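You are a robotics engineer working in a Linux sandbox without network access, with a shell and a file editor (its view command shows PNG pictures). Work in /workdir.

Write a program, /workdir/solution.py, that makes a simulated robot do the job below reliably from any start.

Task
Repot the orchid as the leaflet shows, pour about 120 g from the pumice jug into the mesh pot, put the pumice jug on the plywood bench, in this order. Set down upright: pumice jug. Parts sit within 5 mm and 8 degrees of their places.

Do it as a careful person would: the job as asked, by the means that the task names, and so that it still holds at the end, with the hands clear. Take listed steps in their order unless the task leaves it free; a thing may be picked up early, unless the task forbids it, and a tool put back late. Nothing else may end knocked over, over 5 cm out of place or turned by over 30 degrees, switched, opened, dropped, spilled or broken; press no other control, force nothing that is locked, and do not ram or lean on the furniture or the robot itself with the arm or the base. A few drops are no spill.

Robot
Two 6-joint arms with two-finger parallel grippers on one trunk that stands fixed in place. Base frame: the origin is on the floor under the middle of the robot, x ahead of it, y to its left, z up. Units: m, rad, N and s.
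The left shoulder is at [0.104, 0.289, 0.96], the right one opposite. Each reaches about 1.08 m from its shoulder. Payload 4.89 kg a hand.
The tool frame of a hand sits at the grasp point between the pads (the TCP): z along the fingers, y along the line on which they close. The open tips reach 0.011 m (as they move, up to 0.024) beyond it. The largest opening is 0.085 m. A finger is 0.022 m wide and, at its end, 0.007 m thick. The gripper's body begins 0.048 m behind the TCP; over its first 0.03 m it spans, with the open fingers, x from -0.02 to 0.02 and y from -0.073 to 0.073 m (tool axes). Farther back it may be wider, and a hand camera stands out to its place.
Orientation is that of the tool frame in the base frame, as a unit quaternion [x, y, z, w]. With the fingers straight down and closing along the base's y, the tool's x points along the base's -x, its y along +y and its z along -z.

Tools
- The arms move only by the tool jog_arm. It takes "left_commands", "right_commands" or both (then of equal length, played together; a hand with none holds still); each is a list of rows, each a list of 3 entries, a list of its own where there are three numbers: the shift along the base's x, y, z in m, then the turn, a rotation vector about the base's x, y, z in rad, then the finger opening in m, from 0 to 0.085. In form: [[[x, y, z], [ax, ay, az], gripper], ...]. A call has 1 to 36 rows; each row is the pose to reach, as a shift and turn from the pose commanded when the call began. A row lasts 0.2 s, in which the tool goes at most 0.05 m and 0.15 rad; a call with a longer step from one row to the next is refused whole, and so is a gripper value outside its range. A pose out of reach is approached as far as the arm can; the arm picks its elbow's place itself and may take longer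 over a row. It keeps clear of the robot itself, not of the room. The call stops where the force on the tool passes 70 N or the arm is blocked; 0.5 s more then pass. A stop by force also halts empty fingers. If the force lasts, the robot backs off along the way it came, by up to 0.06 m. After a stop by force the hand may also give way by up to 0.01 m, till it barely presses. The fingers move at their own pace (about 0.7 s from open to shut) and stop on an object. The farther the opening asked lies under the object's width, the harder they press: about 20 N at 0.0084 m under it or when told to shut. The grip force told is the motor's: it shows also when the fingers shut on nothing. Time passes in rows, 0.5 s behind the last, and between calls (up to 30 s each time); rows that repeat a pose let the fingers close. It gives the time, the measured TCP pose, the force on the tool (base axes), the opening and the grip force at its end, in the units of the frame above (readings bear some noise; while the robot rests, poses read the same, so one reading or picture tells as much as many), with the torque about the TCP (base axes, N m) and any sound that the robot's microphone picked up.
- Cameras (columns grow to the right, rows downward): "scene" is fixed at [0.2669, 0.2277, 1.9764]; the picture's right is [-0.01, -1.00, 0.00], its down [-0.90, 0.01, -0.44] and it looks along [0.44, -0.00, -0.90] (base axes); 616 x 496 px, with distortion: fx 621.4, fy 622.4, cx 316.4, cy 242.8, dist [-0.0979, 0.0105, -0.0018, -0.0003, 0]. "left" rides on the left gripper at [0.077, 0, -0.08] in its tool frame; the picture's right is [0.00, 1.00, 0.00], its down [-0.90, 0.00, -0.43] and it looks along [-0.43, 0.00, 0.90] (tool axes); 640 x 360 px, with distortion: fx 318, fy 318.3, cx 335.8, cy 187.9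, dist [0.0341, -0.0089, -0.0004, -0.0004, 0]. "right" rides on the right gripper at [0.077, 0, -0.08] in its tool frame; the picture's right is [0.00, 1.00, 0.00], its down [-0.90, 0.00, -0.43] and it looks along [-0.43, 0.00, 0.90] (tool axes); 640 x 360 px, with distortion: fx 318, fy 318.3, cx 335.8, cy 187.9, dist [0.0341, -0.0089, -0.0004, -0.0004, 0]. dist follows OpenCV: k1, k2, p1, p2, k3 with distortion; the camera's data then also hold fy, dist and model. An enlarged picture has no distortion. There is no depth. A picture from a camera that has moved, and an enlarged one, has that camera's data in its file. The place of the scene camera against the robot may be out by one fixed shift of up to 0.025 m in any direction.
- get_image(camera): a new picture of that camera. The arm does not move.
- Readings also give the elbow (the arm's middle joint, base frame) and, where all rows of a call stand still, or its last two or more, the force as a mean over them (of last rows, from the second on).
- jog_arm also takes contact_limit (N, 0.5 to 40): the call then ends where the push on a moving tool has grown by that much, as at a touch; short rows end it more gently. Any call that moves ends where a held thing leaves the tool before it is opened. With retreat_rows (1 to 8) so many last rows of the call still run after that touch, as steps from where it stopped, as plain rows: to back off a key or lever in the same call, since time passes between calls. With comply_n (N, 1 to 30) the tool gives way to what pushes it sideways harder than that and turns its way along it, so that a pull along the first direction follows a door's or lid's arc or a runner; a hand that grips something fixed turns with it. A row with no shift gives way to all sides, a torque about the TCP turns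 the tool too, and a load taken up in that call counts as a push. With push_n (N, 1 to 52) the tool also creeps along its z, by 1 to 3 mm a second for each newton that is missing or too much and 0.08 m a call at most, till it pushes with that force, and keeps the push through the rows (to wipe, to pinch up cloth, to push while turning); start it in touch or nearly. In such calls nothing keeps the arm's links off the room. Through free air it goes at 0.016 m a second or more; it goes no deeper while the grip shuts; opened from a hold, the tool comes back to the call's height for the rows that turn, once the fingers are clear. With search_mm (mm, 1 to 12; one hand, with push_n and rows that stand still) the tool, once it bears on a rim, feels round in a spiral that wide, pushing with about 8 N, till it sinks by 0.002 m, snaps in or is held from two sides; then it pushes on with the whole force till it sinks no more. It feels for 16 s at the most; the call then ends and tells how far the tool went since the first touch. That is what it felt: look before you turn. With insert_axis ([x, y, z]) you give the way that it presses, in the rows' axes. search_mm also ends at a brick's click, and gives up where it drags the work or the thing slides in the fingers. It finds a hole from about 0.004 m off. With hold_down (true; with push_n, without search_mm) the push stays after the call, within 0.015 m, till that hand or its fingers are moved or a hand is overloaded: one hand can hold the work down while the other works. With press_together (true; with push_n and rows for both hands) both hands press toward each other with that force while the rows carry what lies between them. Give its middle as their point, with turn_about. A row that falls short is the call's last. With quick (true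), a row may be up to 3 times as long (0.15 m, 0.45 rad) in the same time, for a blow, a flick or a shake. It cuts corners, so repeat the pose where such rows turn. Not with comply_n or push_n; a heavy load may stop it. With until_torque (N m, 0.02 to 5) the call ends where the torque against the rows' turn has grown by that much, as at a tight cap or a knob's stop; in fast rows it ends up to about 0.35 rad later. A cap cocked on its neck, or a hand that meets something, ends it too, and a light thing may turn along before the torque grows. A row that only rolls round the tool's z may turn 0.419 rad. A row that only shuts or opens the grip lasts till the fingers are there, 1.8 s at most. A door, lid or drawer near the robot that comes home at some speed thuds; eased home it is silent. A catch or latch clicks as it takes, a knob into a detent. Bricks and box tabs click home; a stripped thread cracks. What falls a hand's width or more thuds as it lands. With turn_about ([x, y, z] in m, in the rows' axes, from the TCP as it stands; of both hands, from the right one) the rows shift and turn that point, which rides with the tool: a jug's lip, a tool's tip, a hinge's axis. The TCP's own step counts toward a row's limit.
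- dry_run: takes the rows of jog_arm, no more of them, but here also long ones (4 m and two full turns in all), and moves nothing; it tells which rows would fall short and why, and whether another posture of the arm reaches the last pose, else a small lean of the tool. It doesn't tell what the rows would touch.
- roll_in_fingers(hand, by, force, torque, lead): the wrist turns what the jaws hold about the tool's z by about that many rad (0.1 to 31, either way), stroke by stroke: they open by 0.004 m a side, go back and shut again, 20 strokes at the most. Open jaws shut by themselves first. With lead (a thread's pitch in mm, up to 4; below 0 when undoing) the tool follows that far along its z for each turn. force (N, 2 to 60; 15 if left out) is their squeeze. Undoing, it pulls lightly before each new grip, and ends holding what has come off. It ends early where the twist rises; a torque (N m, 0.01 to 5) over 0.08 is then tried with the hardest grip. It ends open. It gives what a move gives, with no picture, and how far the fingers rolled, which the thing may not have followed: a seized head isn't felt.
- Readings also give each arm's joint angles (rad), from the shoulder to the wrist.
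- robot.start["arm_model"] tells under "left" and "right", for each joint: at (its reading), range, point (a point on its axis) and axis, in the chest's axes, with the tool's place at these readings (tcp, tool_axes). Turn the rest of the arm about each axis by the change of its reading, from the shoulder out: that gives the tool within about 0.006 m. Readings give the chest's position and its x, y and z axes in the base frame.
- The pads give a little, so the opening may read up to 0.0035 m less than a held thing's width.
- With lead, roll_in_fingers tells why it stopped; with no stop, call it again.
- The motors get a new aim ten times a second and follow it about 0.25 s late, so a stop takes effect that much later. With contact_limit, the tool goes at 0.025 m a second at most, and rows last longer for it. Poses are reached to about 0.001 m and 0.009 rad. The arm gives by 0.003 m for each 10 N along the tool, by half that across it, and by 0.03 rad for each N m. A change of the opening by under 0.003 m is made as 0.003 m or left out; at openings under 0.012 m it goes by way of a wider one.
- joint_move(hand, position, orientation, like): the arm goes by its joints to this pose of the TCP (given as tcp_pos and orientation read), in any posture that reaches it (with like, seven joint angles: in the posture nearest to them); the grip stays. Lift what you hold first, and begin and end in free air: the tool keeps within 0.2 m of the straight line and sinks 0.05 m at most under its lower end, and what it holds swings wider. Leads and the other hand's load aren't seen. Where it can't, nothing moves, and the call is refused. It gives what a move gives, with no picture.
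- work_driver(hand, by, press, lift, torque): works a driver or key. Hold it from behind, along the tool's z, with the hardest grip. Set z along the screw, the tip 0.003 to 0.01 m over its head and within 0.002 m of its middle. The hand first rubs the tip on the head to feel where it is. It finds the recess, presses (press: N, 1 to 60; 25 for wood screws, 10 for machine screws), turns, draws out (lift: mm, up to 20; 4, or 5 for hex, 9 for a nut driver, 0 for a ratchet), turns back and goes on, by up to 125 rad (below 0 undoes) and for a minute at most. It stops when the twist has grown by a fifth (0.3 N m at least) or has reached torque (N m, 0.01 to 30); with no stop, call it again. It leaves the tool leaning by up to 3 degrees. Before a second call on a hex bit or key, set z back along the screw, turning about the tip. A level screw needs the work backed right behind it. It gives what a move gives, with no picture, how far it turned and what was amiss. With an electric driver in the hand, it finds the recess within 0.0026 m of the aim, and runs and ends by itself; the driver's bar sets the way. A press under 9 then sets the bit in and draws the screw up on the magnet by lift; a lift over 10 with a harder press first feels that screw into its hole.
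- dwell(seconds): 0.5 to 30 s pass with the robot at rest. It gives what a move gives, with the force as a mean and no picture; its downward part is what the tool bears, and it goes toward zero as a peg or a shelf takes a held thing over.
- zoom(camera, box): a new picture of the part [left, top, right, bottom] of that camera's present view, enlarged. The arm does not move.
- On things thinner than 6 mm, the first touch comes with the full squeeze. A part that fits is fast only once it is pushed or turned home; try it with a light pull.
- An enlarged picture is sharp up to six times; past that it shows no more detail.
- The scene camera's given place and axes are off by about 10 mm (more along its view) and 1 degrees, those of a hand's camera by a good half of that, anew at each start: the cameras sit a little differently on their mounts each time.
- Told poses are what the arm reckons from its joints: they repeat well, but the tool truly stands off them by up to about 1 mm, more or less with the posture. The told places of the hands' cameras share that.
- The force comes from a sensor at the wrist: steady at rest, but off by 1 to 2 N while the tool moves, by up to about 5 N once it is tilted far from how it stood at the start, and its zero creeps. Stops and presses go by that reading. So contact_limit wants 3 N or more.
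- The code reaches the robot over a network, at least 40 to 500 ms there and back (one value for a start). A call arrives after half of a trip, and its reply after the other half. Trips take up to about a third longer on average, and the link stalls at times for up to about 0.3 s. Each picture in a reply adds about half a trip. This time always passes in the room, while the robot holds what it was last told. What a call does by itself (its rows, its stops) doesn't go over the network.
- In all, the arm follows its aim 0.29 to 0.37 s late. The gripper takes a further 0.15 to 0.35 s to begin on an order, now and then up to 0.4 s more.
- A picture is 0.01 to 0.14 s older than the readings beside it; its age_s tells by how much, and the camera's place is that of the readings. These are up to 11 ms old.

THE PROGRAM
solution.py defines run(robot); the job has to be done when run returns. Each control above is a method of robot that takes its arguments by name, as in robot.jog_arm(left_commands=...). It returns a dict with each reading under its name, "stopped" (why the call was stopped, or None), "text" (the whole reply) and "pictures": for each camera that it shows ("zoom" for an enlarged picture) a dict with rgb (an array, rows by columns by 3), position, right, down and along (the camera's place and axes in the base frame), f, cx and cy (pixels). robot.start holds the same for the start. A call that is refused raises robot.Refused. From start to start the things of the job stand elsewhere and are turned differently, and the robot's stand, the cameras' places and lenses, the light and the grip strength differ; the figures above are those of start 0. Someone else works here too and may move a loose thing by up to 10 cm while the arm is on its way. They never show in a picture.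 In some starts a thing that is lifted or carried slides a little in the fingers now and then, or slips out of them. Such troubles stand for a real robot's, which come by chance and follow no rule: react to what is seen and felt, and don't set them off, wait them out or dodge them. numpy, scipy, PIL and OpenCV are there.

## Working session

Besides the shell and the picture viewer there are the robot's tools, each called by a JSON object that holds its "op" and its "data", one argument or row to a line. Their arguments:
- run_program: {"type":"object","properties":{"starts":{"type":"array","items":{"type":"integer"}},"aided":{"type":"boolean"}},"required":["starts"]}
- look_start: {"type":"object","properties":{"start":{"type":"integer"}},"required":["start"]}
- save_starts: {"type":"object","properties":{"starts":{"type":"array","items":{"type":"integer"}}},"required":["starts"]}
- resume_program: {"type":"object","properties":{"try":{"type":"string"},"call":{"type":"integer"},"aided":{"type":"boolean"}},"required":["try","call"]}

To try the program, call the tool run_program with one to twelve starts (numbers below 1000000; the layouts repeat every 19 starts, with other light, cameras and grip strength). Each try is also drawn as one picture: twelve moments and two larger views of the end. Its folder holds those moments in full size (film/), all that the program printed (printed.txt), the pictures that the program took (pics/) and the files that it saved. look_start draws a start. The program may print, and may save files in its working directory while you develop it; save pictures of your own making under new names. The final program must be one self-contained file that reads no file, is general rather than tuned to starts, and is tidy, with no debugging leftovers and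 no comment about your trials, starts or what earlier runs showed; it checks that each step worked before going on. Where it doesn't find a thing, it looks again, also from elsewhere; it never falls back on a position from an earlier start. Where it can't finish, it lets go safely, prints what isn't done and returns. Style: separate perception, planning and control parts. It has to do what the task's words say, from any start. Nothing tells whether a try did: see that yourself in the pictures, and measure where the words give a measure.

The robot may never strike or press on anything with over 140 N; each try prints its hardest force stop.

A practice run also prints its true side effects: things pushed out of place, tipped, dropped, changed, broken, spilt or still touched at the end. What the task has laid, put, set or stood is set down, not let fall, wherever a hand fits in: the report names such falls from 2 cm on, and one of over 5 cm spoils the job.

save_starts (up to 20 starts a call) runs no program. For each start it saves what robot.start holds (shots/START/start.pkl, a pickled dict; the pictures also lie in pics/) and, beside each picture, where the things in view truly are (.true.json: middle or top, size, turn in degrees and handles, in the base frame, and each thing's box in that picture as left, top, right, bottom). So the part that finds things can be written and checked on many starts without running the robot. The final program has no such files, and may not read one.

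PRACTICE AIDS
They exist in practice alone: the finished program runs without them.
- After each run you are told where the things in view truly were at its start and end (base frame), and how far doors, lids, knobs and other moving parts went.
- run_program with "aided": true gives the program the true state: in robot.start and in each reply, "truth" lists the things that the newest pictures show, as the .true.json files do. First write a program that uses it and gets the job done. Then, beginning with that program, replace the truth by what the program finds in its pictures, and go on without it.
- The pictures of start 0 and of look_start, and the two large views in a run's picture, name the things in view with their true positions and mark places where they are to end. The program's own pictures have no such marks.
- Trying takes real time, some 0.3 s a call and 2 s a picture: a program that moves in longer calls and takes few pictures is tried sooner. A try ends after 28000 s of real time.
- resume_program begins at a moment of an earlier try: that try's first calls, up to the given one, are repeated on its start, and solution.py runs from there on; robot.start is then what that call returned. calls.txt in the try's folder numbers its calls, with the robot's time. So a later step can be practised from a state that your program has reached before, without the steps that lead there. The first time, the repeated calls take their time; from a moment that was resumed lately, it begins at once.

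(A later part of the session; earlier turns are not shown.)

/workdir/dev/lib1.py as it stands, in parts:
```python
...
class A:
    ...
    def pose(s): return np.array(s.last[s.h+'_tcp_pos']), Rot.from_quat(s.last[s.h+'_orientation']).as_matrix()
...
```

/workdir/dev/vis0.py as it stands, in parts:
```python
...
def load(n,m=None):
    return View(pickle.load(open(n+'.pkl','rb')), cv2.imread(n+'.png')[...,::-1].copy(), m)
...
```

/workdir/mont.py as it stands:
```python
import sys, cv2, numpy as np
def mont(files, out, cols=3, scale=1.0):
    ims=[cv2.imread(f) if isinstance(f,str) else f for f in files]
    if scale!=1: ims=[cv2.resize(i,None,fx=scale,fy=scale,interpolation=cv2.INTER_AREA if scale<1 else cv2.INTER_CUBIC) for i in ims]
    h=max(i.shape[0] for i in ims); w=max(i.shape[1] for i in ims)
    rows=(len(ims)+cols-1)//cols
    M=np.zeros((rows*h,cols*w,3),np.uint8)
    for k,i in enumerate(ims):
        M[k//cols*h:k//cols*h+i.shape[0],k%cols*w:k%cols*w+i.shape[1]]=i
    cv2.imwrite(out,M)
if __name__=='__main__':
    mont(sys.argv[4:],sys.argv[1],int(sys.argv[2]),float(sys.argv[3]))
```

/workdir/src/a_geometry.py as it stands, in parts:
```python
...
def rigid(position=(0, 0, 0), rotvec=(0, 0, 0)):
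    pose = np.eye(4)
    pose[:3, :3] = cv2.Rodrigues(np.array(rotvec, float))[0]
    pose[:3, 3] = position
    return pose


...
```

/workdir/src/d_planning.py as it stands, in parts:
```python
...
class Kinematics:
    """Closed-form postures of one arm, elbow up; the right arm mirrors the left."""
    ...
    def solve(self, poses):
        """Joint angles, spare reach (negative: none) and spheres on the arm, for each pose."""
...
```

{"op": "run_program", "data": {
  "starts": [0,1,2,3,4,5,6,7,12,18],
  "aided": true
}}

```text
start 0: the program ran to its end; ended at 46 s after 30 calls; force stops 0; side effects: none; picture: runs/023_start0/film.png
truly, at the start (base frame, m): pot riser middle [0.803, 0.106, 0.75], turned -85.0 degrees; mesh pot middle [1.034, -0.022, 0.793], turned -64.0 degrees; air cone middle [0.72, 0.225, 0.764], turned -78.0 degrees; potbound orchid middle [0.818, 0.441, 0.869], turned -89.0 degrees; green cane middle [0.738, 0.448, 0.846], turned -90.0 degrees; water level gauge middle [0.735, 0.401, 0.791], turned -90.0 degrees; yellow name tag middle [0.736, 0.351, 0.791], turned -90.0 degrees; pumice jug middle [0.76, -0.043, 0.803], turned 111.0 degrees; plywood bench top [0.96, -0.079, 0.74], turned -90.0 degrees
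truly, at the end (base frame, m): pot riser middle [0.88, 0.261, 0.758], turned -90.0 degrees; mesh pot middle [1.034, -0.022, 0.793], turned -64.0 degrees; air cone middle [0.72, 0.225, 0.764], turned -78.0 degrees; potbound orchid middle [0.818, 0.441, 0.869], turned -89.0 degrees; water level gauge middle [0.735, 0.401, 0.791], turned -90.0 degrees; yellow name tag middle [0.736, 0.351, 0.791], turned -90.0 degrees; pumice jug middle [0.76, -0.043, 0.803], turned 111.0 degrees; plywood bench top [0.96, -0.079, 0.74], turned -90.0 degrees; glazed cover pot middle [0.88, 0.261, 0.798], turned -90.0 degrees; outgrown clear pot middle [0.818, 0.437, 0.776], turned -89.0 degrees; leaflet middle [1.125, 0.332, 0.873], turned -103.0 degrees; yellow mist nozzle middle [0.88, -0.144, 0.755], turned -90.0 degrees; red mist nozzle middle [0.94, -0.144, 0.755], turned -90.0 degrees; red riser middle [0.75, -0.154, 0.784], turned -90.0 degrees
Not done: no way to move the mesh pot

start 1: the program ran to its end; ended at 444 s after 205 calls; force stops 0; side effects: none; picture: runs/023_start1/film.png
truly, at the start (base frame, m): pot riser middle [0.619, 0.126, 0.75], turned -97.0 degrees; mesh pot middle [0.782, 0.061, 0.793], turned 93.0 degrees; air cone middle [0.621, 0.257, 0.764], turned -49.0 degrees; potbound orchid middle [0.742, 0.499, 0.869], turned -90.0 degrees; green cane middle [0.638, 0.448, 0.846], turned -90.0 degrees; water level gauge middle [0.635, 0.401, 0.791], turned -90.0 degrees; yellow name tag middle [0.636, 0.351, 0.791], turned -90.0 degrees; pumice jug middle [0.62, -0.018, 0.803], turned -82.0 degrees; plywood bench top [0.86, -0.079, 0.74], turned -90.0 degrees; green riser middle [0.65, -0.206, 0.807], turned -90.0 degrees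; red riser middle [0.65, -0.154, 0.784], turned -90.0 degrees; outgrown clear pot middle [0.742, 0.494, 0.776], turned -90.0 degrees; blue riser middle [0.65, -0.258, 0.799], turned -90.0 degrees; glazed cover pot middle [0.78, 0.261, 0.798], turned -90.0 degrees
truly, at the end (base frame, m): mesh pot middle [0.78, 0.261, 0.821], turned -90.0 degrees; potbound orchid middle [0.78, 0.266, 0.902], turned -91.0 degrees; green cane middle [0.825, 0.259, 0.932], turned -80.0 degrees; water level gauge middle [0.759, 0.221, 0.877], turned -90.0 degrees; pumice jug middle [0.613, 0.013, 0.803], turned 143.0 degrees; plywood bench top [0.86, -0.079, 0.74], turned -90.0 degrees; red riser middle [0.65, -0.154, 0.784], turned -90.0 degrees; green riser middle [0.65, -0.206, 0.807], turned -90.0 degrees; glazed cover pot middle [0.78, 0.261, 0.798], turned -90.0 degrees; yellow mist nozzle middle [0.78, -0.144, 0.755], turned -90.0 degrees; blue riser middle [0.65, -0.258, 0.799], turned -90.0 degrees; green mist nozzle middle [0.78, -0.199, 0.755], turned -90.0 degrees; red mist nozzle middle [0.84, -0.144, 0.755], turned -90.0 degrees; yellow riser middle [0.65, -0.31, 0.792], turned -90.0 degrees; blue mist nozzle middle [0.84, -0.199, 0.755], turned -90.0 degrees; pressure gauge middle [0.65, -0.362, 0.771], turned -90.0 degrees

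start 2: the program ran to its end; ended at 358 s after 185 calls; force stops 0; side effects: none; picture: runs/023_start2/film.png
truly, at the start (base frame, m): pot riser middle [0.613, 0.027, 0.75], turned -88.0 degrees; mesh pot middle [0.849, -0.107, 0.793], turned -166.0 degrees; air cone middle [0.916, 0.288, 0.764], turned 63.0 degrees; potbound orchid middle [0.735, 0.388, 0.869], turned -103.0 degrees; green cane middle [0.638, 0.348, 0.846], turned -90.0 degrees; water level gauge middle [0.635, 0.301, 0.791], turned -90.0 degrees; yellow name tag middle [0.636, 0.251, 0.791], turned -90.0 degrees; pumice jug middle [0.636, -0.101, 0.803], turned 180.0 degrees; plywood bench top [0.86, -0.179, 0.74], turned -90.0 degrees; outgrown clear pot middle [0.734, 0.384, 0.776], turned -103.0 degrees; glazed cover pot middle [0.78, 0.161, 0.798], turned -90.0 degrees; green riser middle [0.65, -0.306, 0.807], turned -90.0 degrees; red riser middle [0.65, -0.254, 0.784], turned -90.0 degrees
truly, at the end (base frame, m): mesh pot middle [0.78, 0.161, 0.821], turned -91.0 degrees; potbound orchid middle [0.781, 0.167, 0.902], turned -88.0 degrees; green cane middle [0.827, 0.16, 0.932], turned -90.0 degrees; water level gauge middle [0.759, 0.121, 0.877], turned -90.0 degrees; yellow name tag middle [0.758, 0.203, 0.887], turned -152.0 degrees; pumice jug middle [0.637, -0.1, 0.803], turned -179.0 degrees; plywood bench top [0.86, -0.179, 0.74], turned -90.0 degrees; red riser middle [0.65, -0.254, 0.784], turned -90.0 degrees; green riser middle [0.65, -0.306, 0.807], turned -90.0 degrees; blue riser middle [0.65, -0.358, 0.799], turned -90.0 degrees; yellow mist nozzle middle [0.78, -0.244, 0.755], turned -90.0 degrees; green mist nozzle middle [0.78,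 -0.299, 0.755], turned -90.0 degrees; yellow riser middle [0.65, -0.41, 0.792], turned -90.0 degrees; red mist nozzle middle [0.84, -0.244, 0.755], turned -90.0 degrees; glazed cover pot middle [0.78, 0.161, 0.798], turned -90.0 degrees; blue mist nozzle middle [0.84, -0.299, 0.755], turned -90.0 degrees

start 3: the program ran to its end; ended at 102 s after 54 calls; force stops 0; side effects: none; picture: runs/023_start3/film.png
truly, at the start (base frame, m): pot riser middle [0.538, 0.013, 0.75], turned 180.0 degrees; mesh pot middle [0.756, -0.029, 0.793], turned 69.0 degrees; air cone middle [0.592, 0.475, 0.764], turned -160.0 degrees; potbound orchid middle [0.728, 0.379, 0.869], turned -61.0 degrees; green cane middle [0.588, 0.349, 0.846], turned -90.0 degrees; water level gauge middle [0.585, 0.301, 0.791], turned -90.0 degrees; yellow name tag middle [0.586, 0.251, 0.791], turned -90.0 degrees; pumice jug middle [0.578, -0.152, 0.803], turned 20.0 degrees; plywood bench top [0.81, -0.179, 0.74], turned -90.0 degrees; green riser middle [0.6, -0.306, 0.807], turned -90.0 degrees; red riser middle [0.6, -0.254, 0.784], turned -90.0 degrees; blue riser middle [0.6, -0.358, 0.799], turned -90.0 degrees
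truly, at the end (base frame, m): pot riser middle [0.73, 0.161, 0.758], turned 150.0 degrees; mesh pot middle [0.731, 0.16, 0.821], turned -90.0 degrees; air cone middle [0.592, 0.475, 0.764], turned -160.0 degrees; potbound orchid middle [0.728, 0.379, 0.869], turned -61.0 degrees; green cane middle [0.588, 0.349, 0.846], turned -90.0 degrees; water level gauge middle [0.585, 0.301, 0.791], turned -90.0 degrees; yellow name tag middle [0.586, 0.251, 0.791], turned -90.0 degrees; pumice jug middle [0.578, -0.152, 0.803], turned 20.0 degrees; plywood bench top [0.81, -0.179, 0.74], turned -90.0 degrees; outgrown clear pot middle [0.73, 0.375, 0.776], turned -61.0 degrees; glazed cover pot middle [0.73, 0.161, 0.798], turned -90.0 degrees; yellow riser middle [0.6, -0.41, 0.792], turned -90.0 degrees; blue riser middle [0.6, -0.358, 0.799], turned -90.0 degrees; green riser middle [0.6, -0.306, 0.807], turned -90.0 degrees; pressure gauge middle [0.6, -0.462, 0.771], turned -90.0 degrees
Not done: stopped on the way stopped in row 20 (left hand): the arm was blocked; the commanded pose is now the measured one [0.595 0.458 1.018] [0.592 0.475 0.85 ]

start 4: the program ran to its end; ended at 325 s after 203 calls; force stops 0; side effects: none; picture: runs/023_start4/film.png
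truly, at the start (base frame, m): pot riser middle [0.561, 0.068, 0.75], turned 163.0 degrees; mesh pot middle [0.761, 0.061, 0.793], turned -107.0 degrees; air cone middle [0.599, 0.194, 0.764], turned -157.0 degrees; potbound orchid middle [0.767, 0.494, 0.869], turned -96.0 degrees; green cane middle [0.588, 0.449, 0.846], turned -90.0 degrees; water level gauge middle [0.585, 0.401, 0.791], turned -90.0 degrees; yellow name tag middle [0.586, 0.351, 0.791], turned -90.0 degrees; pumice jug middle [0.575, -0.068, 0.803], turned 173.0 degrees; plywood bench top [0.81, -0.079, 0.74], turned -90.0 degrees; green riser middle [0.6, -0.206, 0.807], turned -90.0 degrees; red riser middle [0.6, -0.154, 0.784], turned -90.0 degrees; blue riser middle [0.6, -0.258, 0.799], turned -90.0 degrees; yellow riser middle [0.6, -0.31, 0.792], turned -90.0 degrees
truly, at the end (base frame, m): mesh pot middle [0.73, 0.261, 0.821], turned -90.0 degrees; potbound orchid middle [0.731, 0.266, 0.902], turned -89.0 degrees; green cane middle [0.778, 0.261, 0.932], turned -90.0 degrees; water level gauge middle [0.709, 0.222, 0.877], turned -90.0 degrees; pumice jug middle [0.59, -0.005, 0.803], turned 161.0 degrees; plywood bench top [0.81, -0.079, 0.74], turned -90.0 degrees; red riser middle [0.6, -0.154, 0.784], turned -90.0 degrees; green riser middle [0.6, -0.206, 0.807], turned -90.0 degrees; yellow mist nozzle middle [0.73, -0.144, 0.755], turned -90.0 degrees; blue riser middle [0.6, -0.258, 0.799], turned -90.0 degrees; green mist nozzle middle [0.73, -0.199, 0.755], turned -90.0 degrees; glazed cover pot middle [0.73, 0.261, 0.798], turned -90.0 degrees; red mist nozzle middle [0.79, -0.144, 0.755], turned -90.0 degrees; yellow riser middle [0.6, -0.31, 0.792], turned -90.0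 degrees; blue mist nozzle middle [0.79, -0.199, 0.755], turned -90.0 degrees; pressure gauge middle [0.6, -0.362, 0.771], turned -90.0 degrees

start 5: the program ran to its end; ended at 358 s after 205 calls; force stops 0; side effects: none; picture: runs/023_start5/film.png
truly, at the start (base frame, m): pot riser middle [0.55, -0.034, 0.75], turned 100.0 degrees; mesh pot middle [0.784, -0.007, 0.793], turned -177.0 degrees; air cone middle [0.647, 0.148, 0.764], turned -56.0 degrees; potbound orchid middle [0.736, 0.34, 0.869], turned -72.0 degrees; green cane middle [0.638, 0.349, 0.846], turned -90.0 degrees; water level gauge middle [0.635, 0.301, 0.791], turned -90.0 degrees; yellow name tag middle [0.636, 0.251, 0.791], turned -90.0 degrees; pumice jug middle [0.735, -0.147, 0.803], turned 6.0 degrees; plywood bench top [0.86, -0.179, 0.74], turned -90.0 degrees; green riser middle [0.65, -0.306, 0.807], turned -90.0 degrees; red riser middle [0.65, -0.254, 0.784], turned -90.0 degrees; blue riser middle [0.65, -0.358, 0.799], turned -90.0 degrees; yellow riser middle [0.65, -0.41, 0.792], turned -90.0 degrees
truly, at the end (base frame, m): mesh pot middle [0.779, 0.161, 0.821], turned -89.0 degrees; potbound orchid middle [0.781, 0.165, 0.902], turned -91.0 degrees; green cane middle [0.826, 0.161, 0.932], turned -90.0 degrees; water level gauge middle [0.759, 0.122, 0.877], turned -90.0 degrees; pumice jug middle [0.59, -0.107, 0.803], turned 135.0 degrees; plywood bench top [0.86, -0.179, 0.74], turned -90.0 degrees; red riser middle [0.65, -0.254, 0.784], turned -90.0 degrees; green riser middle [0.65, -0.306, 0.807], turned -90.0 degrees; glazed cover pot middle [0.78, 0.162, 0.798], turned -90.0 degrees; yellow mist nozzle middle [0.78, -0.244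, 0.755], turned -90.0 degrees; blue riser middle [0.65, -0.358, 0.799], turned -90.0 degrees; green mist nozzle middle [0.78, -0.299, 0.755], turned -90.0 degrees; red mist nozzle middle [0.84, -0.244, 0.755], turned -90.0 degrees; yellow riser middle [0.65, -0.41, 0.792], turned -90.0 degrees; blue mist nozzle middle [0.84, -0.299, 0.755], turned -90.0 degrees; pressure gauge middle [0.65, -0.462, 0.771], turned -90.0 degrees

start 6: the program ran to its end; ended at 356 s after 208 calls; force stops 0; side effects: none; picture: runs/023_start6/film.png
truly, at the start (base frame, m): pot riser middle [0.664, 0.198, 0.75], turned 101.0 degrees; mesh pot middle [0.931, -0.049, 0.793], turned -73.0 degrees; air cone middle [0.701, 0.414, 0.764], turned -64.0 degrees; potbound orchid middle [0.902, 0.394, 0.869], turned -125.0 degrees; green cane middle [0.738, 0.349, 0.846], turned -90.0 degrees; water level gauge middle [0.735, 0.301, 0.791], turned -90.0 degrees; yellow name tag middle [0.736, 0.251, 0.791], turned -90.0 degrees; pumice jug middle [0.769, -0.057, 0.803], turned -123.0 degrees; plywood bench top [0.96, -0.179, 0.74], turned -90.0 degrees
truly, at the end (base frame, m): mesh pot middle [0.88, 0.161, 0.821], turned -91.0 degrees; air cone middle [0.882, 0.161, 0.796], turned -91.0 degrees; potbound orchid middle [0.883, 0.166, 0.902], turned -93.0 degrees; green cane middle [0.924, 0.159, 0.932], turned -89.0 degrees; water level gauge middle [0.859, 0.121, 0.877], turned -90.0 degrees; yellow name tag middle [0.857, 0.203, 0.887], turned -152.0 degrees; pumice jug middle [0.694, -0.089, 0.803], turned 141.0 degrees; plywood bench top [0.96, -0.179, 0.74], turned -90.0 degrees; red riser middle [0.75, -0.254, 0.784], turned -90.0 degrees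; green riser middle [0.75, -0.306, 0.807], turned -90.0 degrees; glazed cover pot middle [0.88, 0.161, 0.798], turned -90.0 degrees; yellow mist nozzle middle [0.88, -0.244, 0.755], turned -90.0 degrees; blue riser middle [0.75, -0.358, 0.799], turned -90.0 degrees; green mist nozzle middle [0.88, -0.299, 0.755], turned -90.0 degrees; red mist nozzle middle [0.94, -0.244, 0.755], turned -90.0 degrees; yellow riser middle [0.75, -0.41, 0.792], turned -90.0 degrees

start 7: the program ran to its end; ended at 380 s after 202 calls; force stops 0; side effects: none; picture: runs/023_start7/film.png
truly, at the start (base frame, m): pot riser middle [0.528, 0.074, 0.75], turned -95.0 degrees; mesh pot middle [0.685, -0.109, 0.793], turned -75.0 degrees; air cone middle [0.626, 0.027, 0.764], turned -89.0 degrees; potbound orchid middle [0.733, 0.372, 0.869], turned -122.0 degrees; green cane middle [0.538, 0.349, 0.846], turned -90.0 degrees; water level gauge middle [0.535, 0.301, 0.791], turned -90.0 degrees; yellow name tag middle [0.536, 0.251, 0.791], turned -90.0 degrees; pumice jug middle [0.454, -0.132, 0.803], turned -119.0 degrees; plywood bench top [0.76, -0.179, 0.74], turned -90.0 degrees; glazed cover pot middle [0.68, 0.161, 0.798], turned -90.0 degrees; outgrown clear pot middle [0.731, 0.368, 0.776], turned -122.0 degrees; green riser middle [0.55, -0.306, 0.807], turned -90.0 degrees; red riser middle [0.55, -0.254, 0.784], turned -90.0 degrees
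truly, at the end (base frame, m): mesh pot middle [0.681, 0.161, 0.821], turned -89.0 degrees; potbound orchid middle [0.68, 0.165, 0.902], turned -91.0 degrees; green cane middle [0.725, 0.162, 0.932], turned -110.0 degrees; water level gauge middle [0.66, 0.121, 0.877], turned -90.0 degrees; yellow name tag middle [0.658, 0.202, 0.887], turned -152.0 degrees; pumice jug middle [0.491, -0.102, 0.803], turned 129.0 degrees; plywood bench top [0.76, -0.179, 0.74], turned -90.0 degrees; red riser middle [0.55, -0.254, 0.784], turned -90.0 degrees; green riser middle [0.55, -0.306, 0.807], turned -90.0 degrees; glazed cover pot middle [0.68, 0.162, 0.798], turned -90.0 degrees; yellow mist nozzle middle [0.68, -0.244, 0.755], turned -90.0 degrees; blue riser middle [0.55, -0.358, 0.799], turned -90.0 degrees; green mist nozzle middle [0.68, -0.299, 0.755], turned -90.0 degrees; red mist nozzle middle [0.74, -0.244, 0.755], turned -90.0 degrees; yellow riser middle [0.55, -0.41, 0.792], turned -90.0 degrees; blue mist nozzle middle [0.74, -0.299, 0.755], turned -90.0 degrees

start 12: the program ran to its end; ended at 331 s after 204 calls; force stops 0; side effects: none; picture: runs/023_start12/film.png
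truly, at the start (base frame, m): pot riser middle [0.701, 0.029, 0.75], turned -34.0 degrees; mesh pot middle [0.856, -0.013, 0.793], turned -172.0 degrees; air cone middle [0.791, 0.28, 0.764], turned 96.0 degrees; potbound orchid middle [0.964, 0.358, 0.869], turned -88.0 degrees; green cane middle [0.738, 0.349, 0.846], turned -90.0 degrees; water level gauge middle [0.735, 0.301, 0.791], turned -90.0 degrees; yellow name tag middle [0.736, 0.251, 0.791], turned -90.0 degrees; pumice jug middle [0.722, -0.144, 0.803], turned -85.0 degrees; plywood bench top [0.96, -0.179, 0.74], turned -90.0 degrees; green riser middle [0.75, -0.306, 0.807], turned -90.0 degrees
truly, at the end (base frame, m): mesh pot middle [0.88, 0.161, 0.821], turned -90.0 degrees; potbound orchid middle [0.882, 0.165, 0.902], turned -92.0 degrees; green cane middle [0.924, 0.162, 0.932], turned -88.0 degrees; water level gauge middle [0.859, 0.121, 0.877], turned -88.0 degrees; yellow name tag middle [0.857, 0.203, 0.887], turned -152.0 degrees; pumice jug middle [0.693, -0.11, 0.803], turned 142.0 degrees; plywood bench top [0.96, -0.179, 0.74], turned -90.0 degrees; red riser middle [0.75, -0.254, 0.784], turned -90.0 degrees; green riser middle [0.75, -0.306, 0.807], turned -90.0 degrees; yellow mist nozzle middle [0.88, -0.244, 0.755], turned -90.0 degrees; blue riser middle [0.75, -0.358, 0.799], turned -90.0 degrees; glazed cover pot middle [0.88, 0.161, 0.798], turned -90.0 degrees; green mist nozzle middle [0.88, -0.299, 0.755], turned -90.0 degrees; red mist nozzle middle [0.94, -0.244, 0.755], turned -90.0 degrees; yellow riser middle [0.75, -0.41, 0.792], turned -90.0 degrees; blue mist nozzle middle [0.94, -0.299, 0.755], turned -90.0 degrees

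start 18: the program ran to its end; ended at 358 s after 208 calls; force stops 0; side effects: none; picture: runs/023_start18/film.png
truly, at the start (base frame, m): pot riser middle [0.719, 0.075, 0.75], turned -176.0 degrees; mesh pot middle [0.958, -0.054, 0.793], turned -156.0 degrees; air cone middle [0.659, 0.375, 0.764], turned -28.0 degrees; potbound orchid middle [0.83, 0.377, 0.869], turned -71.0 degrees; green cane middle [0.738, 0.348, 0.846], turned -90.0 degrees; water level gauge middle [0.735, 0.301, 0.791], turned -90.0 degrees; yellow name tag middle [0.736, 0.251, 0.791], turned -90.0 degrees; pumice jug middle [0.779, -0.057, 0.803], turned 88.0 degrees; plywood bench top [0.96, -0.179, 0.74], turned -90.0 degrees
truly, at the end (base frame, m): mesh pot middle [0.88, 0.161, 0.821], turned -90.0 degrees; potbound orchid middle [0.881, 0.164, 0.902], turned -91.0 degrees; green cane middle [0.924, 0.162, 0.932], turned -90.0 degrees; water level gauge middle [0.859, 0.121, 0.877], turned -90.0 degrees; yellow name tag middle [0.857, 0.203, 0.887], turned -152.0 degrees; pumice jug middle [0.689, -0.096, 0.803], turned 140.0 degrees; plywood bench top [0.96, -0.179, 0.74], turned -90.0 degrees; red riser middle [0.75, -0.254, 0.784], turned -90.0 degrees; green riser middle [0.75, -0.306, 0.807], turned -90.0 degrees; glazed cover pot middle [0.88, 0.162, 0.798], turned -90.0 degrees; yellow mist nozzle middle [0.88, -0.244, 0.755], turned -90.0 degrees; blue riser middle [0.75, -0.358, 0.799], turned -90.0 degrees; green mist nozzle middle [0.88, -0.299, 0.755], turned -90.0 degrees; red mist nozzle middle [0.94, -0.244, 0.755], turned -90.0 degrees; yellow riser middle [0.75, -0.41, 0.792], turned -90.0 degrees; blue mist nozzle middle [0.94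, -0.299, 0.755], turned -90.0 degrees
```

```bash
cd /workdir; for s in 1 2 6 7 12; do echo "== $s"; grep -h "PLACED\|differs\|MOVED\|jug\|cane seated" runs/023_start$s/log.txt | cut -c1-130; done; echo; grep -h "differs\|MOVED" runs/023_start{0,3,4,5,18}/log.txt; cat runs/023_start*/log.txt | grep -h "lifted\|carried" | awk '{print}' | python3 -c "
import sys,re
for l in sys.stdin:
    v=[float(x) for x in re.search(r'err \[(.*?)\]',l).group(1).split()]
    if max(map(abs,v))>3 and 'jug' not in l: print(l.rstrip())"
```

```text
== 1
riser PLACED err [0. 1. 0.] yaw 0 tilt 0 t 55
mesh pot PLACED err [ 1. -1.  0.] yaw 0 tilt 0 t 106
air cone PLACED err [ 0. -1.  0.] yaw 0 tilt 0 t 162
orchid PLACED err [ 0.  -0.3  1. ] yaw 0 tilt 0 t 208
   cane seated [-0.6  0.2  4.6] w 0.0068 err [ 0.6 -0.2  0.4] tilt 1 t 246
cane PLACED err [-1. -1.  5.] tilt 2 t 253
gauge PLACED err [ 0.1 -0.3 -0. ] yaw 0 tilt 0 t 296
name tag PLACED err [ 0.5 -0.4  0. ] yaw 0 tilt 0 t 340
   pumice jug lifted w 0.0051 err [ 1.2  0.8 -2.2] yaw -1 tilt 2 t 362
   pumice jug carried w 0.0051 err [-0.8 -1.4 -2.4] yaw -2 tilt 2 t 372
   pumice jug seated [-0.71   0.594  1.   ] w 0.0051 err [-1.  -2.4 -2. ] yaw -2 tilt 1 t 378
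pumice jug PLACED err [-1.8 -0.2  0. ] yaw -1 tilt 0 t 385
   pumice jug lifted w 0.0105 err [-0.9  0.1 -0.7] yaw 0 tilt 0 t 406
   pumice jug carried w 0.0105 err [ 46.   -2.  -40.6] yaw -1 tilt 45 t 414
   pumice jug 70 w 0.0105 err [ 62.   -6.1 -53.5] yaw -1 tilt 70 t 418
   pumice jug carried w 0.0105 err [-0.7  0.2 -1.6] yaw 0 tilt 1 t 428
   pumice jug seated [0.626 0.102 0.2  ] w 0.0105 err [-1.3  1.  -0.8] yaw 0 tilt 0 t 436
pumice jug PLACED err [0. 1. 0.] yaw 0 tilt 0 t 442
== 2
riser PLACED err [ 0. -1.  0.] yaw 0 tilt 0 t 48
mesh pot PLACED err [ 1. -2.  0.] yaw -3 tilt 0 t 93
air cone PLACED err [-1. -1.  0.] yaw 0 tilt 0 t 142
orchid PLACED err [ 1.  -0.3  1. ] yaw 0 tilt 0 t 191
   cane seated [ 0.2 -0.4  4.6] w 0.0067 err [-1.  -0.6  0.4] tilt 1 t 224
cane PLACED err [-0. -1.  5.] tilt 0 t 230
gauge PLACED err [ 0.1 -0.3 -0. ] yaw 0 tilt 0 t 267
name tag PLACED err [ 0.5 -0.4  0. ] yaw 0 tilt 0 t 305
   pumice jug lifted w 0.0103 err [-0.3  0.2  0.1] yaw 0 tilt 0 t 323
   pumice jug carried w 0.0103 err [ 47.1  -2.1 -40.9] yaw 0 tilt 45 t 330
   pumice jug 70 w 0.0103 err [ 62.3  -6.6 -53.7] yaw 0 tilt 70 t 334
   pumice jug carried w 0.0103 err [-0.2  1.1 -0.8] yaw 1 tilt 0 t 344
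   pumice jug seated [ 0.1  0.1 -0.2] w 0.0103 err [ 0.4  1.  -0.4] yaw 1 tilt 0 t 351
pumice jug PLACED err [1.  1.3 0. ] yaw 1 tilt 0 t 357
== 6
riser PLACED err [0. 0. 0.] yaw 0 tilt 0 t 48
mesh pot PLACED err [-2.  0.  0.] yaw -2 tilt 0 t 86
air cone PLACED err [1. 1. 0.] yaw 1 tilt 0 t 128
orchid PLACED err [1.7 0.7 1. ] yaw -4 tilt 0 t 166
   cane seated [-0.344  0.     4.647] w 0.0068 err [-0.1  0.2  0.3] tilt 1 t 195
cane PLACED err [-3. -2.  5.] tilt 2 t 199
   (differs cane [-3. -2.  5.] tilt 2 t 199 )
   (differs cane [-3. -2.  5.] tilt 2 t 205 )
gauge PLACED err [ 0.1  0.7 -0. ] yaw 0 tilt 0 t 230
   (differs cane [-3. -2.  5.] tilt 2 t 230 )
   (differs cane [-3. -2.  5.] tilt 2 t 238 )
name tag PLACED err [-0.5 -0.4  0. ] yaw 0 tilt 0 t 262
   (differs cane [-3. -2.  5.] tilt 2 t 262 )
   (differs cane [-3. -2.  5.] tilt 2 t 277 )
   pumice jug lifted w 0.0048 err [-1.4  1.1 -2.2] yaw 0 tilt 1 t 285
   pumice jug carried w 0.0048 err [ 1.3  0.9 -2.8] yaw 0 tilt 1 t 300
   pumice jug seated [0.675 0.481 1.3  ] w 0.0048 err [ 0.9  0.4 -2.2] yaw 0 tilt 1 t 305
pumice jug PLACED err [2.8 1.1 0. ] yaw 0 tilt 0 t 309
   (differs cane [-3. -2.  5.] tilt 2 t 309 )
   (differs cane [-3. -2.  5.] tilt 2 t 321 )
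   pumice jug lifted w 0.0104 err [ 1.5  0.4 -0.3] yaw 1 tilt 0 t 329
   pumice jug carried w 0.0104 err [ 47.4  -2.  -41.5] yaw 0 tilt 45 t 335
   pumice jug 70 w 0.0104 err [ 64.   -6.8 -55.5] yaw 0 tilt 70 t 338
   pumice jug carried w 0.0104 err [ 1.   0.4 -0.6] yaw 1 tilt 0 t 345
   pumice jug seated [-0.234  0.017  0.1  ] w 0.0104 err [ 0.4  0.5 -0.3] yaw 1 tilt 0 t 351
pumice jug PLACED err [ 1. -1.  0.] yaw 0 tilt 0 t 356
== 7
riser PLACED err [1. 1. 0.] yaw 0 tilt 0 t 47
mesh pot PLACED err [1. 3. 0.] yaw 4 tilt 0 t 88
air cone PLACED err [ 0. -1.  0.] yaw 0 tilt 0 t 128
orchid PLACED err [ 1.  -0.3  1. ] yaw 0 tilt 0 t 172
   cane seated [-0.   0.2  4.2] w 0.0067 err [ 0.4 -0.   0.8] tilt 0 t 206
cane PLACED err [-2.  1.  5.] tilt 2 t 212
gauge PLACED err [ 1.1 -0.3 -0. ] yaw 0 tilt 0 t 250
name tag PLACED err [ 0.5 -1.4  0. ] yaw 0 tilt 2 t 288
   pumice jug lifted w 0.0051 err [  2.   -1.7 -11.5] yaw -1 tilt 2 t 310
   pumice jug carried w 0.0051 err [ -0.9  -1.2 -12.1] yaw -1 tilt 2 t 318
   pumice jug seated [-0.019  0.36  10.3  ] w 0.0051 err [ -1.   -1.2 -10.3] yaw -1 tilt 1 t 321
pumice jug PLACED err [-2.  -0.4  0. ] yaw -1 tilt 0 t 327
   pumice jug lifted w 0.0102 err [-0.3 -0.5 -0.2] yaw 0 tilt 0 t 346
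   pumice jug carried w 0.0102 err [ 47.4  -3.4 -40.8] yaw -1 tilt 45 t 353
   pumice jug 70 w 0.0102 err [ 61.9  -7.6 -54.3] yaw 0 tilt 70 t 356
   pumice jug carried w 0.0102 err [ 0.6 -0.  -1. ] yaw 0 tilt 0 t 366
   pumice jug seated [ 0.183 -0.166  0.6  ] w 0.0102 err [-0.1 -0.6 -0.7] yaw 0 tilt 0 t 373
pumice jug PLACED err [ 0. -1.  0.] yaw 0 tilt 0 t 379
== 12
riser PLACED err [1. 0. 0.] yaw 0 tilt 0 t 48
mesh pot PLACED err [ 1. -2.  0.] yaw -4 tilt 0 t 81
air cone PLACED err [0. 0. 0.] yaw 1 tilt 0 t 121
orchid PLACED err [ 2.6 -2.3  1. ] yaw -5 tilt 0 t 156
   cane seated [-0.544 -0.3   44.047] w 0.0067 err [-0.7 -0.3  0.9] tilt 1 t 182
cane PLACED err [-2.  0.  5.] tilt 2 t 187
gauge PLACED err [ 0.1 -0.3 -0. ] yaw 0 tilt 0 t 218
name tag PLACED err [-0.5 -0.4  0. ] yaw 0 tilt 0 t 250
   pumice jug lifted w 0.0044 err [-1.4  0.6 -1.9] yaw 1 tilt 1 t 268
   pumice jug carried w 0.0044 err [ 1.8  1.2 -2.4] yaw 2 tilt 1 t 278
   pumice jug seated [0.623 0.501 0.9  ] w 0.0044 err [ 0.8  1.  -0.9] yaw 1 tilt 1 t 283
pumice jug PLACED err [2.8 2.1 0. ] yaw 1 tilt 0 t 287
   pumice jug lifted w 0.0105 err [ 0.3 -0.4 -0.4] yaw 0 tilt 0 t 303
   pumice jug carried w 0.0105 err [ 47.1  -2.5 -41.5] yaw 0 tilt 45 t 309
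   pumice jug 70 w 0.0105 err [ 63.1  -6.8 -55.2] yaw 0 tilt 70 t 312
   pumice jug carried w 0.0105 err [ 0.8  0.8 -1.4] yaw 1 tilt 0 t 320
   pumice jug seated [-0.834  0.317  0.   ] w 0.0105 err [ 0.4  0.7 -0.3] yaw 1 tilt 0 t 326
pumice jug PLACED err [0.2 1.3 0. ] yaw 1 tilt 0 t 330

   (differs cane [-3.  2.  5.] tilt 2 t 242 )
   (differs cane [-3.  2.  5.] tilt 2 t 251 )
   riser carried w 0.0027 err [-0.2 -0.3 -8.2] yaw 0 tilt 5 t 37
   orchid lifted w 0.0265 err [-27.6  -0.2  -5.9] yaw -3 tilt 13 t 138
   orchid carried w 0.026 err [-10.3   2.   -3.2] yaw -5 tilt 6 t 142
   orchid carried w 0.0267 err [-11.    3.6  -5.5] yaw -1 tilt 6 t 162
   mesh pot carried w 0.0029 err [-1.3 -0.5 -3.3] yaw -2 tilt 1 t 73
   orchid carried w 0.0264 err [-9.8  4.9 -4.7] yaw -4 tilt 6 t 152
```

View /workdir/runs/023_start3/film.png

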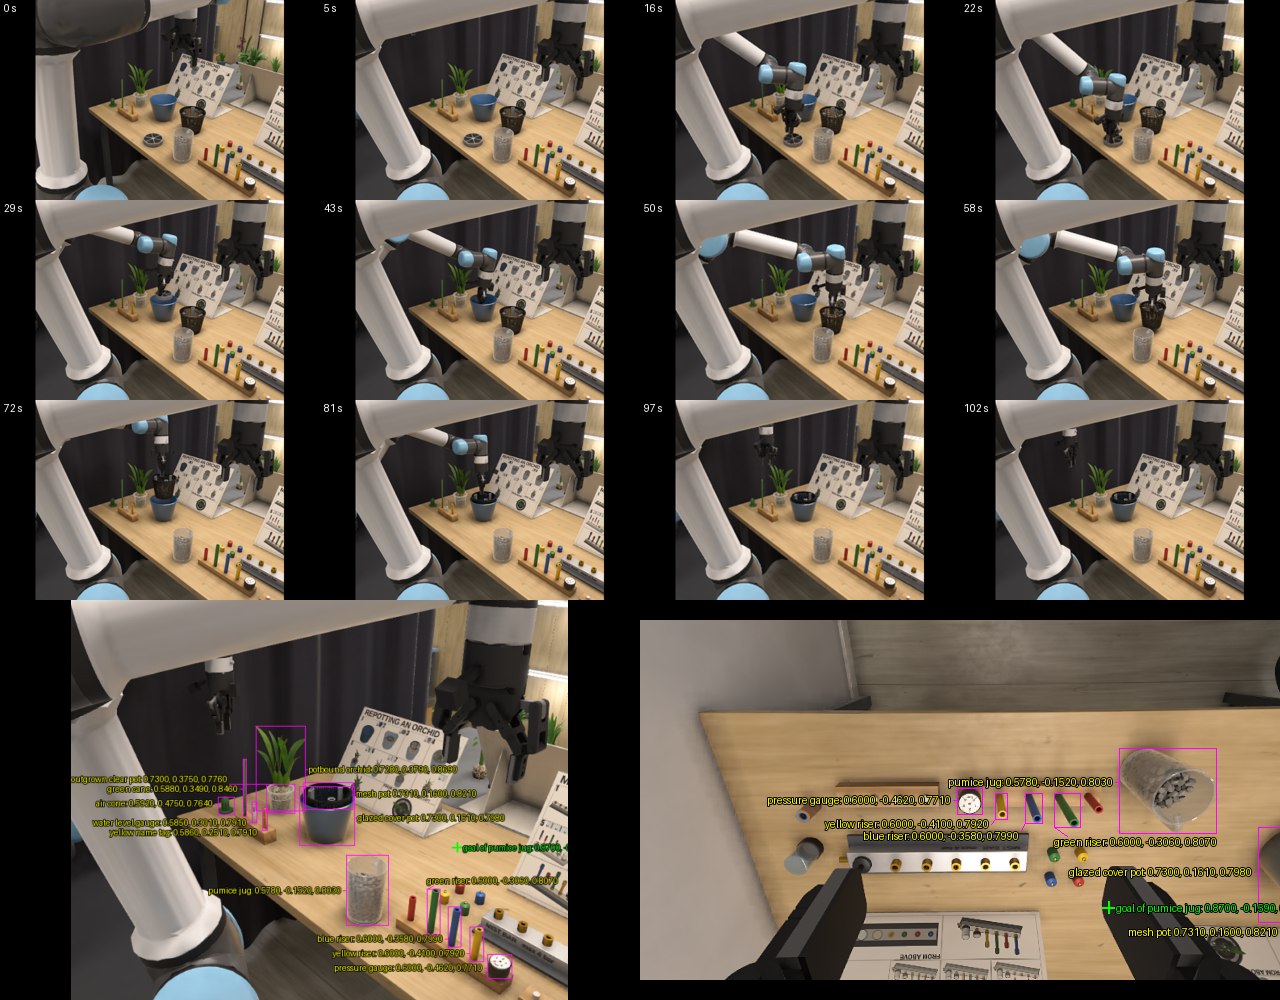

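```bash
cd /workdir; grep -l "riser carried.*-8.2" runs/023_start*/log.txt; grep -h "riser" $(grep -l "riser carried.*-8.2" runs/023_start*/log.txt); cat runs/023_start3/printed.txt; tail -3 runs/023_start3/calls.txt
```

```text
runs/023_start1/log.txt
   riser lifted w 0.0027 err [-0.2  0.2  0.3] yaw 0 tilt 0 t 31
   riser carried w 0.0027 err [-0.2 -0.3 -8.2] yaw 0 tilt 5 t 37
   riser seated [-0.359  0.484  0.465] w 0.0027 err [ 0.2  0.6 -0.6] yaw 0 tilt 0 t 49
riser PLACED err [0. 1. 0.] yaw 0 tilt 0 t 55
Not done: stopped on the way stopped in row 20 (left hand): the arm was blocked; the commanded pose is now the measured one [0.595 0.458 1.018] [0.592 0.475 0.85 ]
52 85.9 s get_image
53 96.8 s jog_arm
54 102.1 s jog_arm
```

```bash
cd /workdir; cp dev/lib1.py solution.py; cat >> solution.py <<'E'
def run(robot):
    print(robot.start['text'][:1100])
    a=A(robot); p,R=a.pose()
    print(robot.dry_run(left_commands=[[[0,0.017,-0.1],[0,0,0],0.04]])['text'][:500])
    cv2.imwrite('s.png',robot.get_image(camera='scene')['pictures']['scene']['rgb'][...,::-1])
E
```

```text
(no output)
```

{"op": "resume_program", "data": {
  "try": "023_start3",
  "call": 54
}}

```text
start 3: the program ran to its end; ended at 103 s after 2 calls; force stops 0; side effects: none; picture: runs/024_start3/film.png
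truly, at the start (base frame, m): pot riser middle [0.538, 0.013, 0.75], turned 180.0 degrees; mesh pot middle [0.756, -0.029, 0.793], turned 69.0 degrees; air cone middle [0.592, 0.475, 0.764], turned -160.0 degrees; potbound orchid middle [0.728, 0.379, 0.869], turned -61.0 degrees; green cane middle [0.588, 0.349, 0.846], turned -90.0 degrees; water level gauge middle [0.585, 0.301, 0.791], turned -90.0 degrees; yellow name tag middle [0.586, 0.251, 0.791], turned -90.0 degrees; pumice jug middle [0.578, -0.152, 0.803], turned 20.0 degrees; plywood bench top [0.81, -0.179, 0.74], turned -90.0 degrees; green riser middle [0.6, -0.306, 0.807], turned -90.0 degrees; red riser middle [0.6, -0.254, 0.784], turned -90.0 degrees; blue riser middle [0.6, -0.358, 0.799], turned -90.0 degrees
truly, at the end (base frame, m): pot riser middle [0.73, 0.161, 0.758], turned 150.0 degrees; mesh pot middle [0.731, 0.16, 0.821], turned -90.0 degrees; air cone middle [0.592, 0.475, 0.764], turned -160.0 degrees; potbound orchid middle [0.728, 0.379, 0.869], turned -61.0 degrees; green cane middle [0.588, 0.349, 0.846], turned -90.0 degrees; water level gauge middle [0.585, 0.301, 0.791], turned -90.0 degrees; yellow name tag middle [0.586, 0.251, 0.791], turned -90.0 degrees; pumice jug middle [0.578, -0.152, 0.803], turned 20.0 degrees; plywood bench top [0.81, -0.179, 0.74], turned -90.0 degrees; outgrown clear pot middle [0.73, 0.375, 0.776], turned -61.0 degrees; glazed cover pot middle [0.73, 0.161, 0.798], turned -90.0 degrees; yellow riser middle [0.6, -0.41, 0.792], turned -90.0 degrees; blue riser middle [0.6, -0.358, 0.799], turned -90.0 degrees; green riser middle [0.6, -0.306, 0.807], turned -90.0 degrees; pressure gauge middle [0.6, -0.462, 0.771], turned -90.0 degrees
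time: 102.1
left_tcp_pos: [0.5952, 0.4584, 1.0179]
left_orientation: [0.452, 0.892, 0.0, 0.001]
left_wrist_force: [0.1, 0.2, 0.2]
left_wrist_torque: [-0.04, 0.03, -0.01]
left_grip_width: 0.04
left_finger_force: 0.1
left_joint angles: [-0.325, 0.112, 0.0, 1.777, 1.888, 1.569, -1.264]
left_elbow: [0.107, 0.4281, 1.3819]
right_tcp_pos: [0.45, -0.449, 1.2002]
right_orientation: [0.0, 1.0, 0.0, -0.001]
right_wrist_force: [0.3, 0.3, -0.1]
right_wrist_torque: [-0.03, 0.03, 0.0]
right_grip_width: 0.0853
right_finger_force: 0.1
right_joint angles: [-0.424, -0.279, 0.0, 1.662, 1.381, 1.571, -0.426]
right_elbow: [-0.0441, -0.3651, 1.3681]
left joints allow a turn about the tool's z of: [1.745, -4.189]
the left forearm leant on something, up to 41 N
chest position: [0.0, 0.0002, 0.96]
chest axes: [[1.0, 0.0001, -0.0001], [-0.0001, 1.0, -0.0001], [0.0001, 0.0001, 1.0]]
hardest press of base, trunk or arm so far: 40 N
stops so far: 2
stopped in row 20 (left hand): the arm was blocked; the commanded pose is now the measured one
every row is in reach
```

```bash
cd /workdir; cat > dev/t_dbg.py <<'E'
exec(''.join(open(f'/workdir/{f}.py').read() for f in ('src/a_geometry','src/b_kit','src/d_planning','dev/world0')))
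st=pickle.load(open(f'/workdir/shots/3/start.pkl','rb')); K=Kinematics(st,'left'); print(K.base)
P=rigid([0.5952, 0.4584, 1.0179],Rotation.from_quat([0.452, 0.892, 0.0, 0.001]).as_rotvec()); j,sp,b=K.solve(P); print(j); print(b[[0,3,4,7,8,11,-1]])
for s in range(19):
    st=pickle.load(open(f'/workdir/shots/{s}/start.pkl','rb')); print(s,st['left_tcp_pos'],st['right_tcp_pos'],end=' | ' if s%2==0 else '\n')
E
python3 dev/t_dbg.py; for s in 0 1 2 3 12; do head -3 runs/023_start$s/calls.txt | tr '\n' ' '; echo; done; python3 mont.py /tmp/a.png 3 0.7 shots/3/pics/000_scene.png shots/3/pics/000_left.png shots/1/pics/000_left.png shots/7/pics/000_scene.png shots/7/pics/000_left.png shots/12/pics/000_left.png
```

```text
[0.06 0.42 0.96]
[-0.324  0.111  1.778  1.89   1.569 -1.262]
[[0.595 0.459 1.28 ]
 [0.489 0.423 1.26 ]
 [0.496 0.44  1.26 ]
 [0.451 0.573 1.26 ]
 [0.422 0.542 1.272]
 [0.303 0.502 1.313]
 [0.104 0.435 1.382]]
0 [0.5445, 0.4403, 1.2058] [0.4707, -0.0601, 1.1655] | 1 [0.5896, 0.4208, 1.1619] [0.4719, -0.0466, 1.1524]
2 [0.6084, 0.2789, 1.1396] [0.5212, -0.2057, 1.2065] | 3 [0.4834, 0.354, 1.1812] [0.5357, -0.1635, 1.1718]
4 [0.4594, 0.321, 1.1688] [0.4677, -0.0807, 1.1417] | 5 [0.5085, 0.2363, 1.1795] [0.534, -0.1696, 1.1476]
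6 [0.5129, 0.3993, 1.1377] [0.4528, -0.1422, 1.2102] | 7 [0.5608, 0.2555, 1.1458] [0.4533, -0.1388, 1.2004]
8 [0.6146, 0.4599, 1.1169] [0.4705, -0.0609, 1.1347] | 9 [0.6127, 0.4324, 1.1636] [0.5343, -0.1693, 1.1538]
10 [0.4394, 0.3478, 1.2037] [0.4615, -0.1097, 1.2198] | 11 [0.5032, 0.2475, 1.218] [0.456, -0.1332, 1.1845]
12 [0.4845, 0.2818, 1.1367] [0.5351, -0.1671, 1.1763] | 13 [0.4906, 0.2716, 1.2037] [0.4473, -0.1587, 1.216]
14 [0.5796, 0.4092, 1.1348] [0.5311, -0.1806, 1.1463] | 15 [0.4913, 0.4409, 1.1232] [0.4651, -0.0876, 1.2063]
16 [0.5109, 0.2309, 1.1598] [0.5183, -0.2109, 1.1795] | 17 [0.5194, 0.2104, 1.1442] [0.4589, -0.1208, 1.1754]
18 [0.496, 0.2611, 1.1496] [0.467, -0.0826, 1.1975] | 1 3.0 s jog_arm 2 4.7 s jog_arm 3 4.9 s get_image 
1 3.4 s jog_arm 2 5.7 s jog_arm 3 6.2 s get_image 
1 2.4 s jog_arm 2 5.1 s jog_arm 3 5.3 s get_image 
1 2.5 s jog_arm 2 5.0 s jog_arm 3 5.2 s get_image 
1 2.6 s jog_arm 2 5.5 s jog_arm 3 5.5 s get_image 
```

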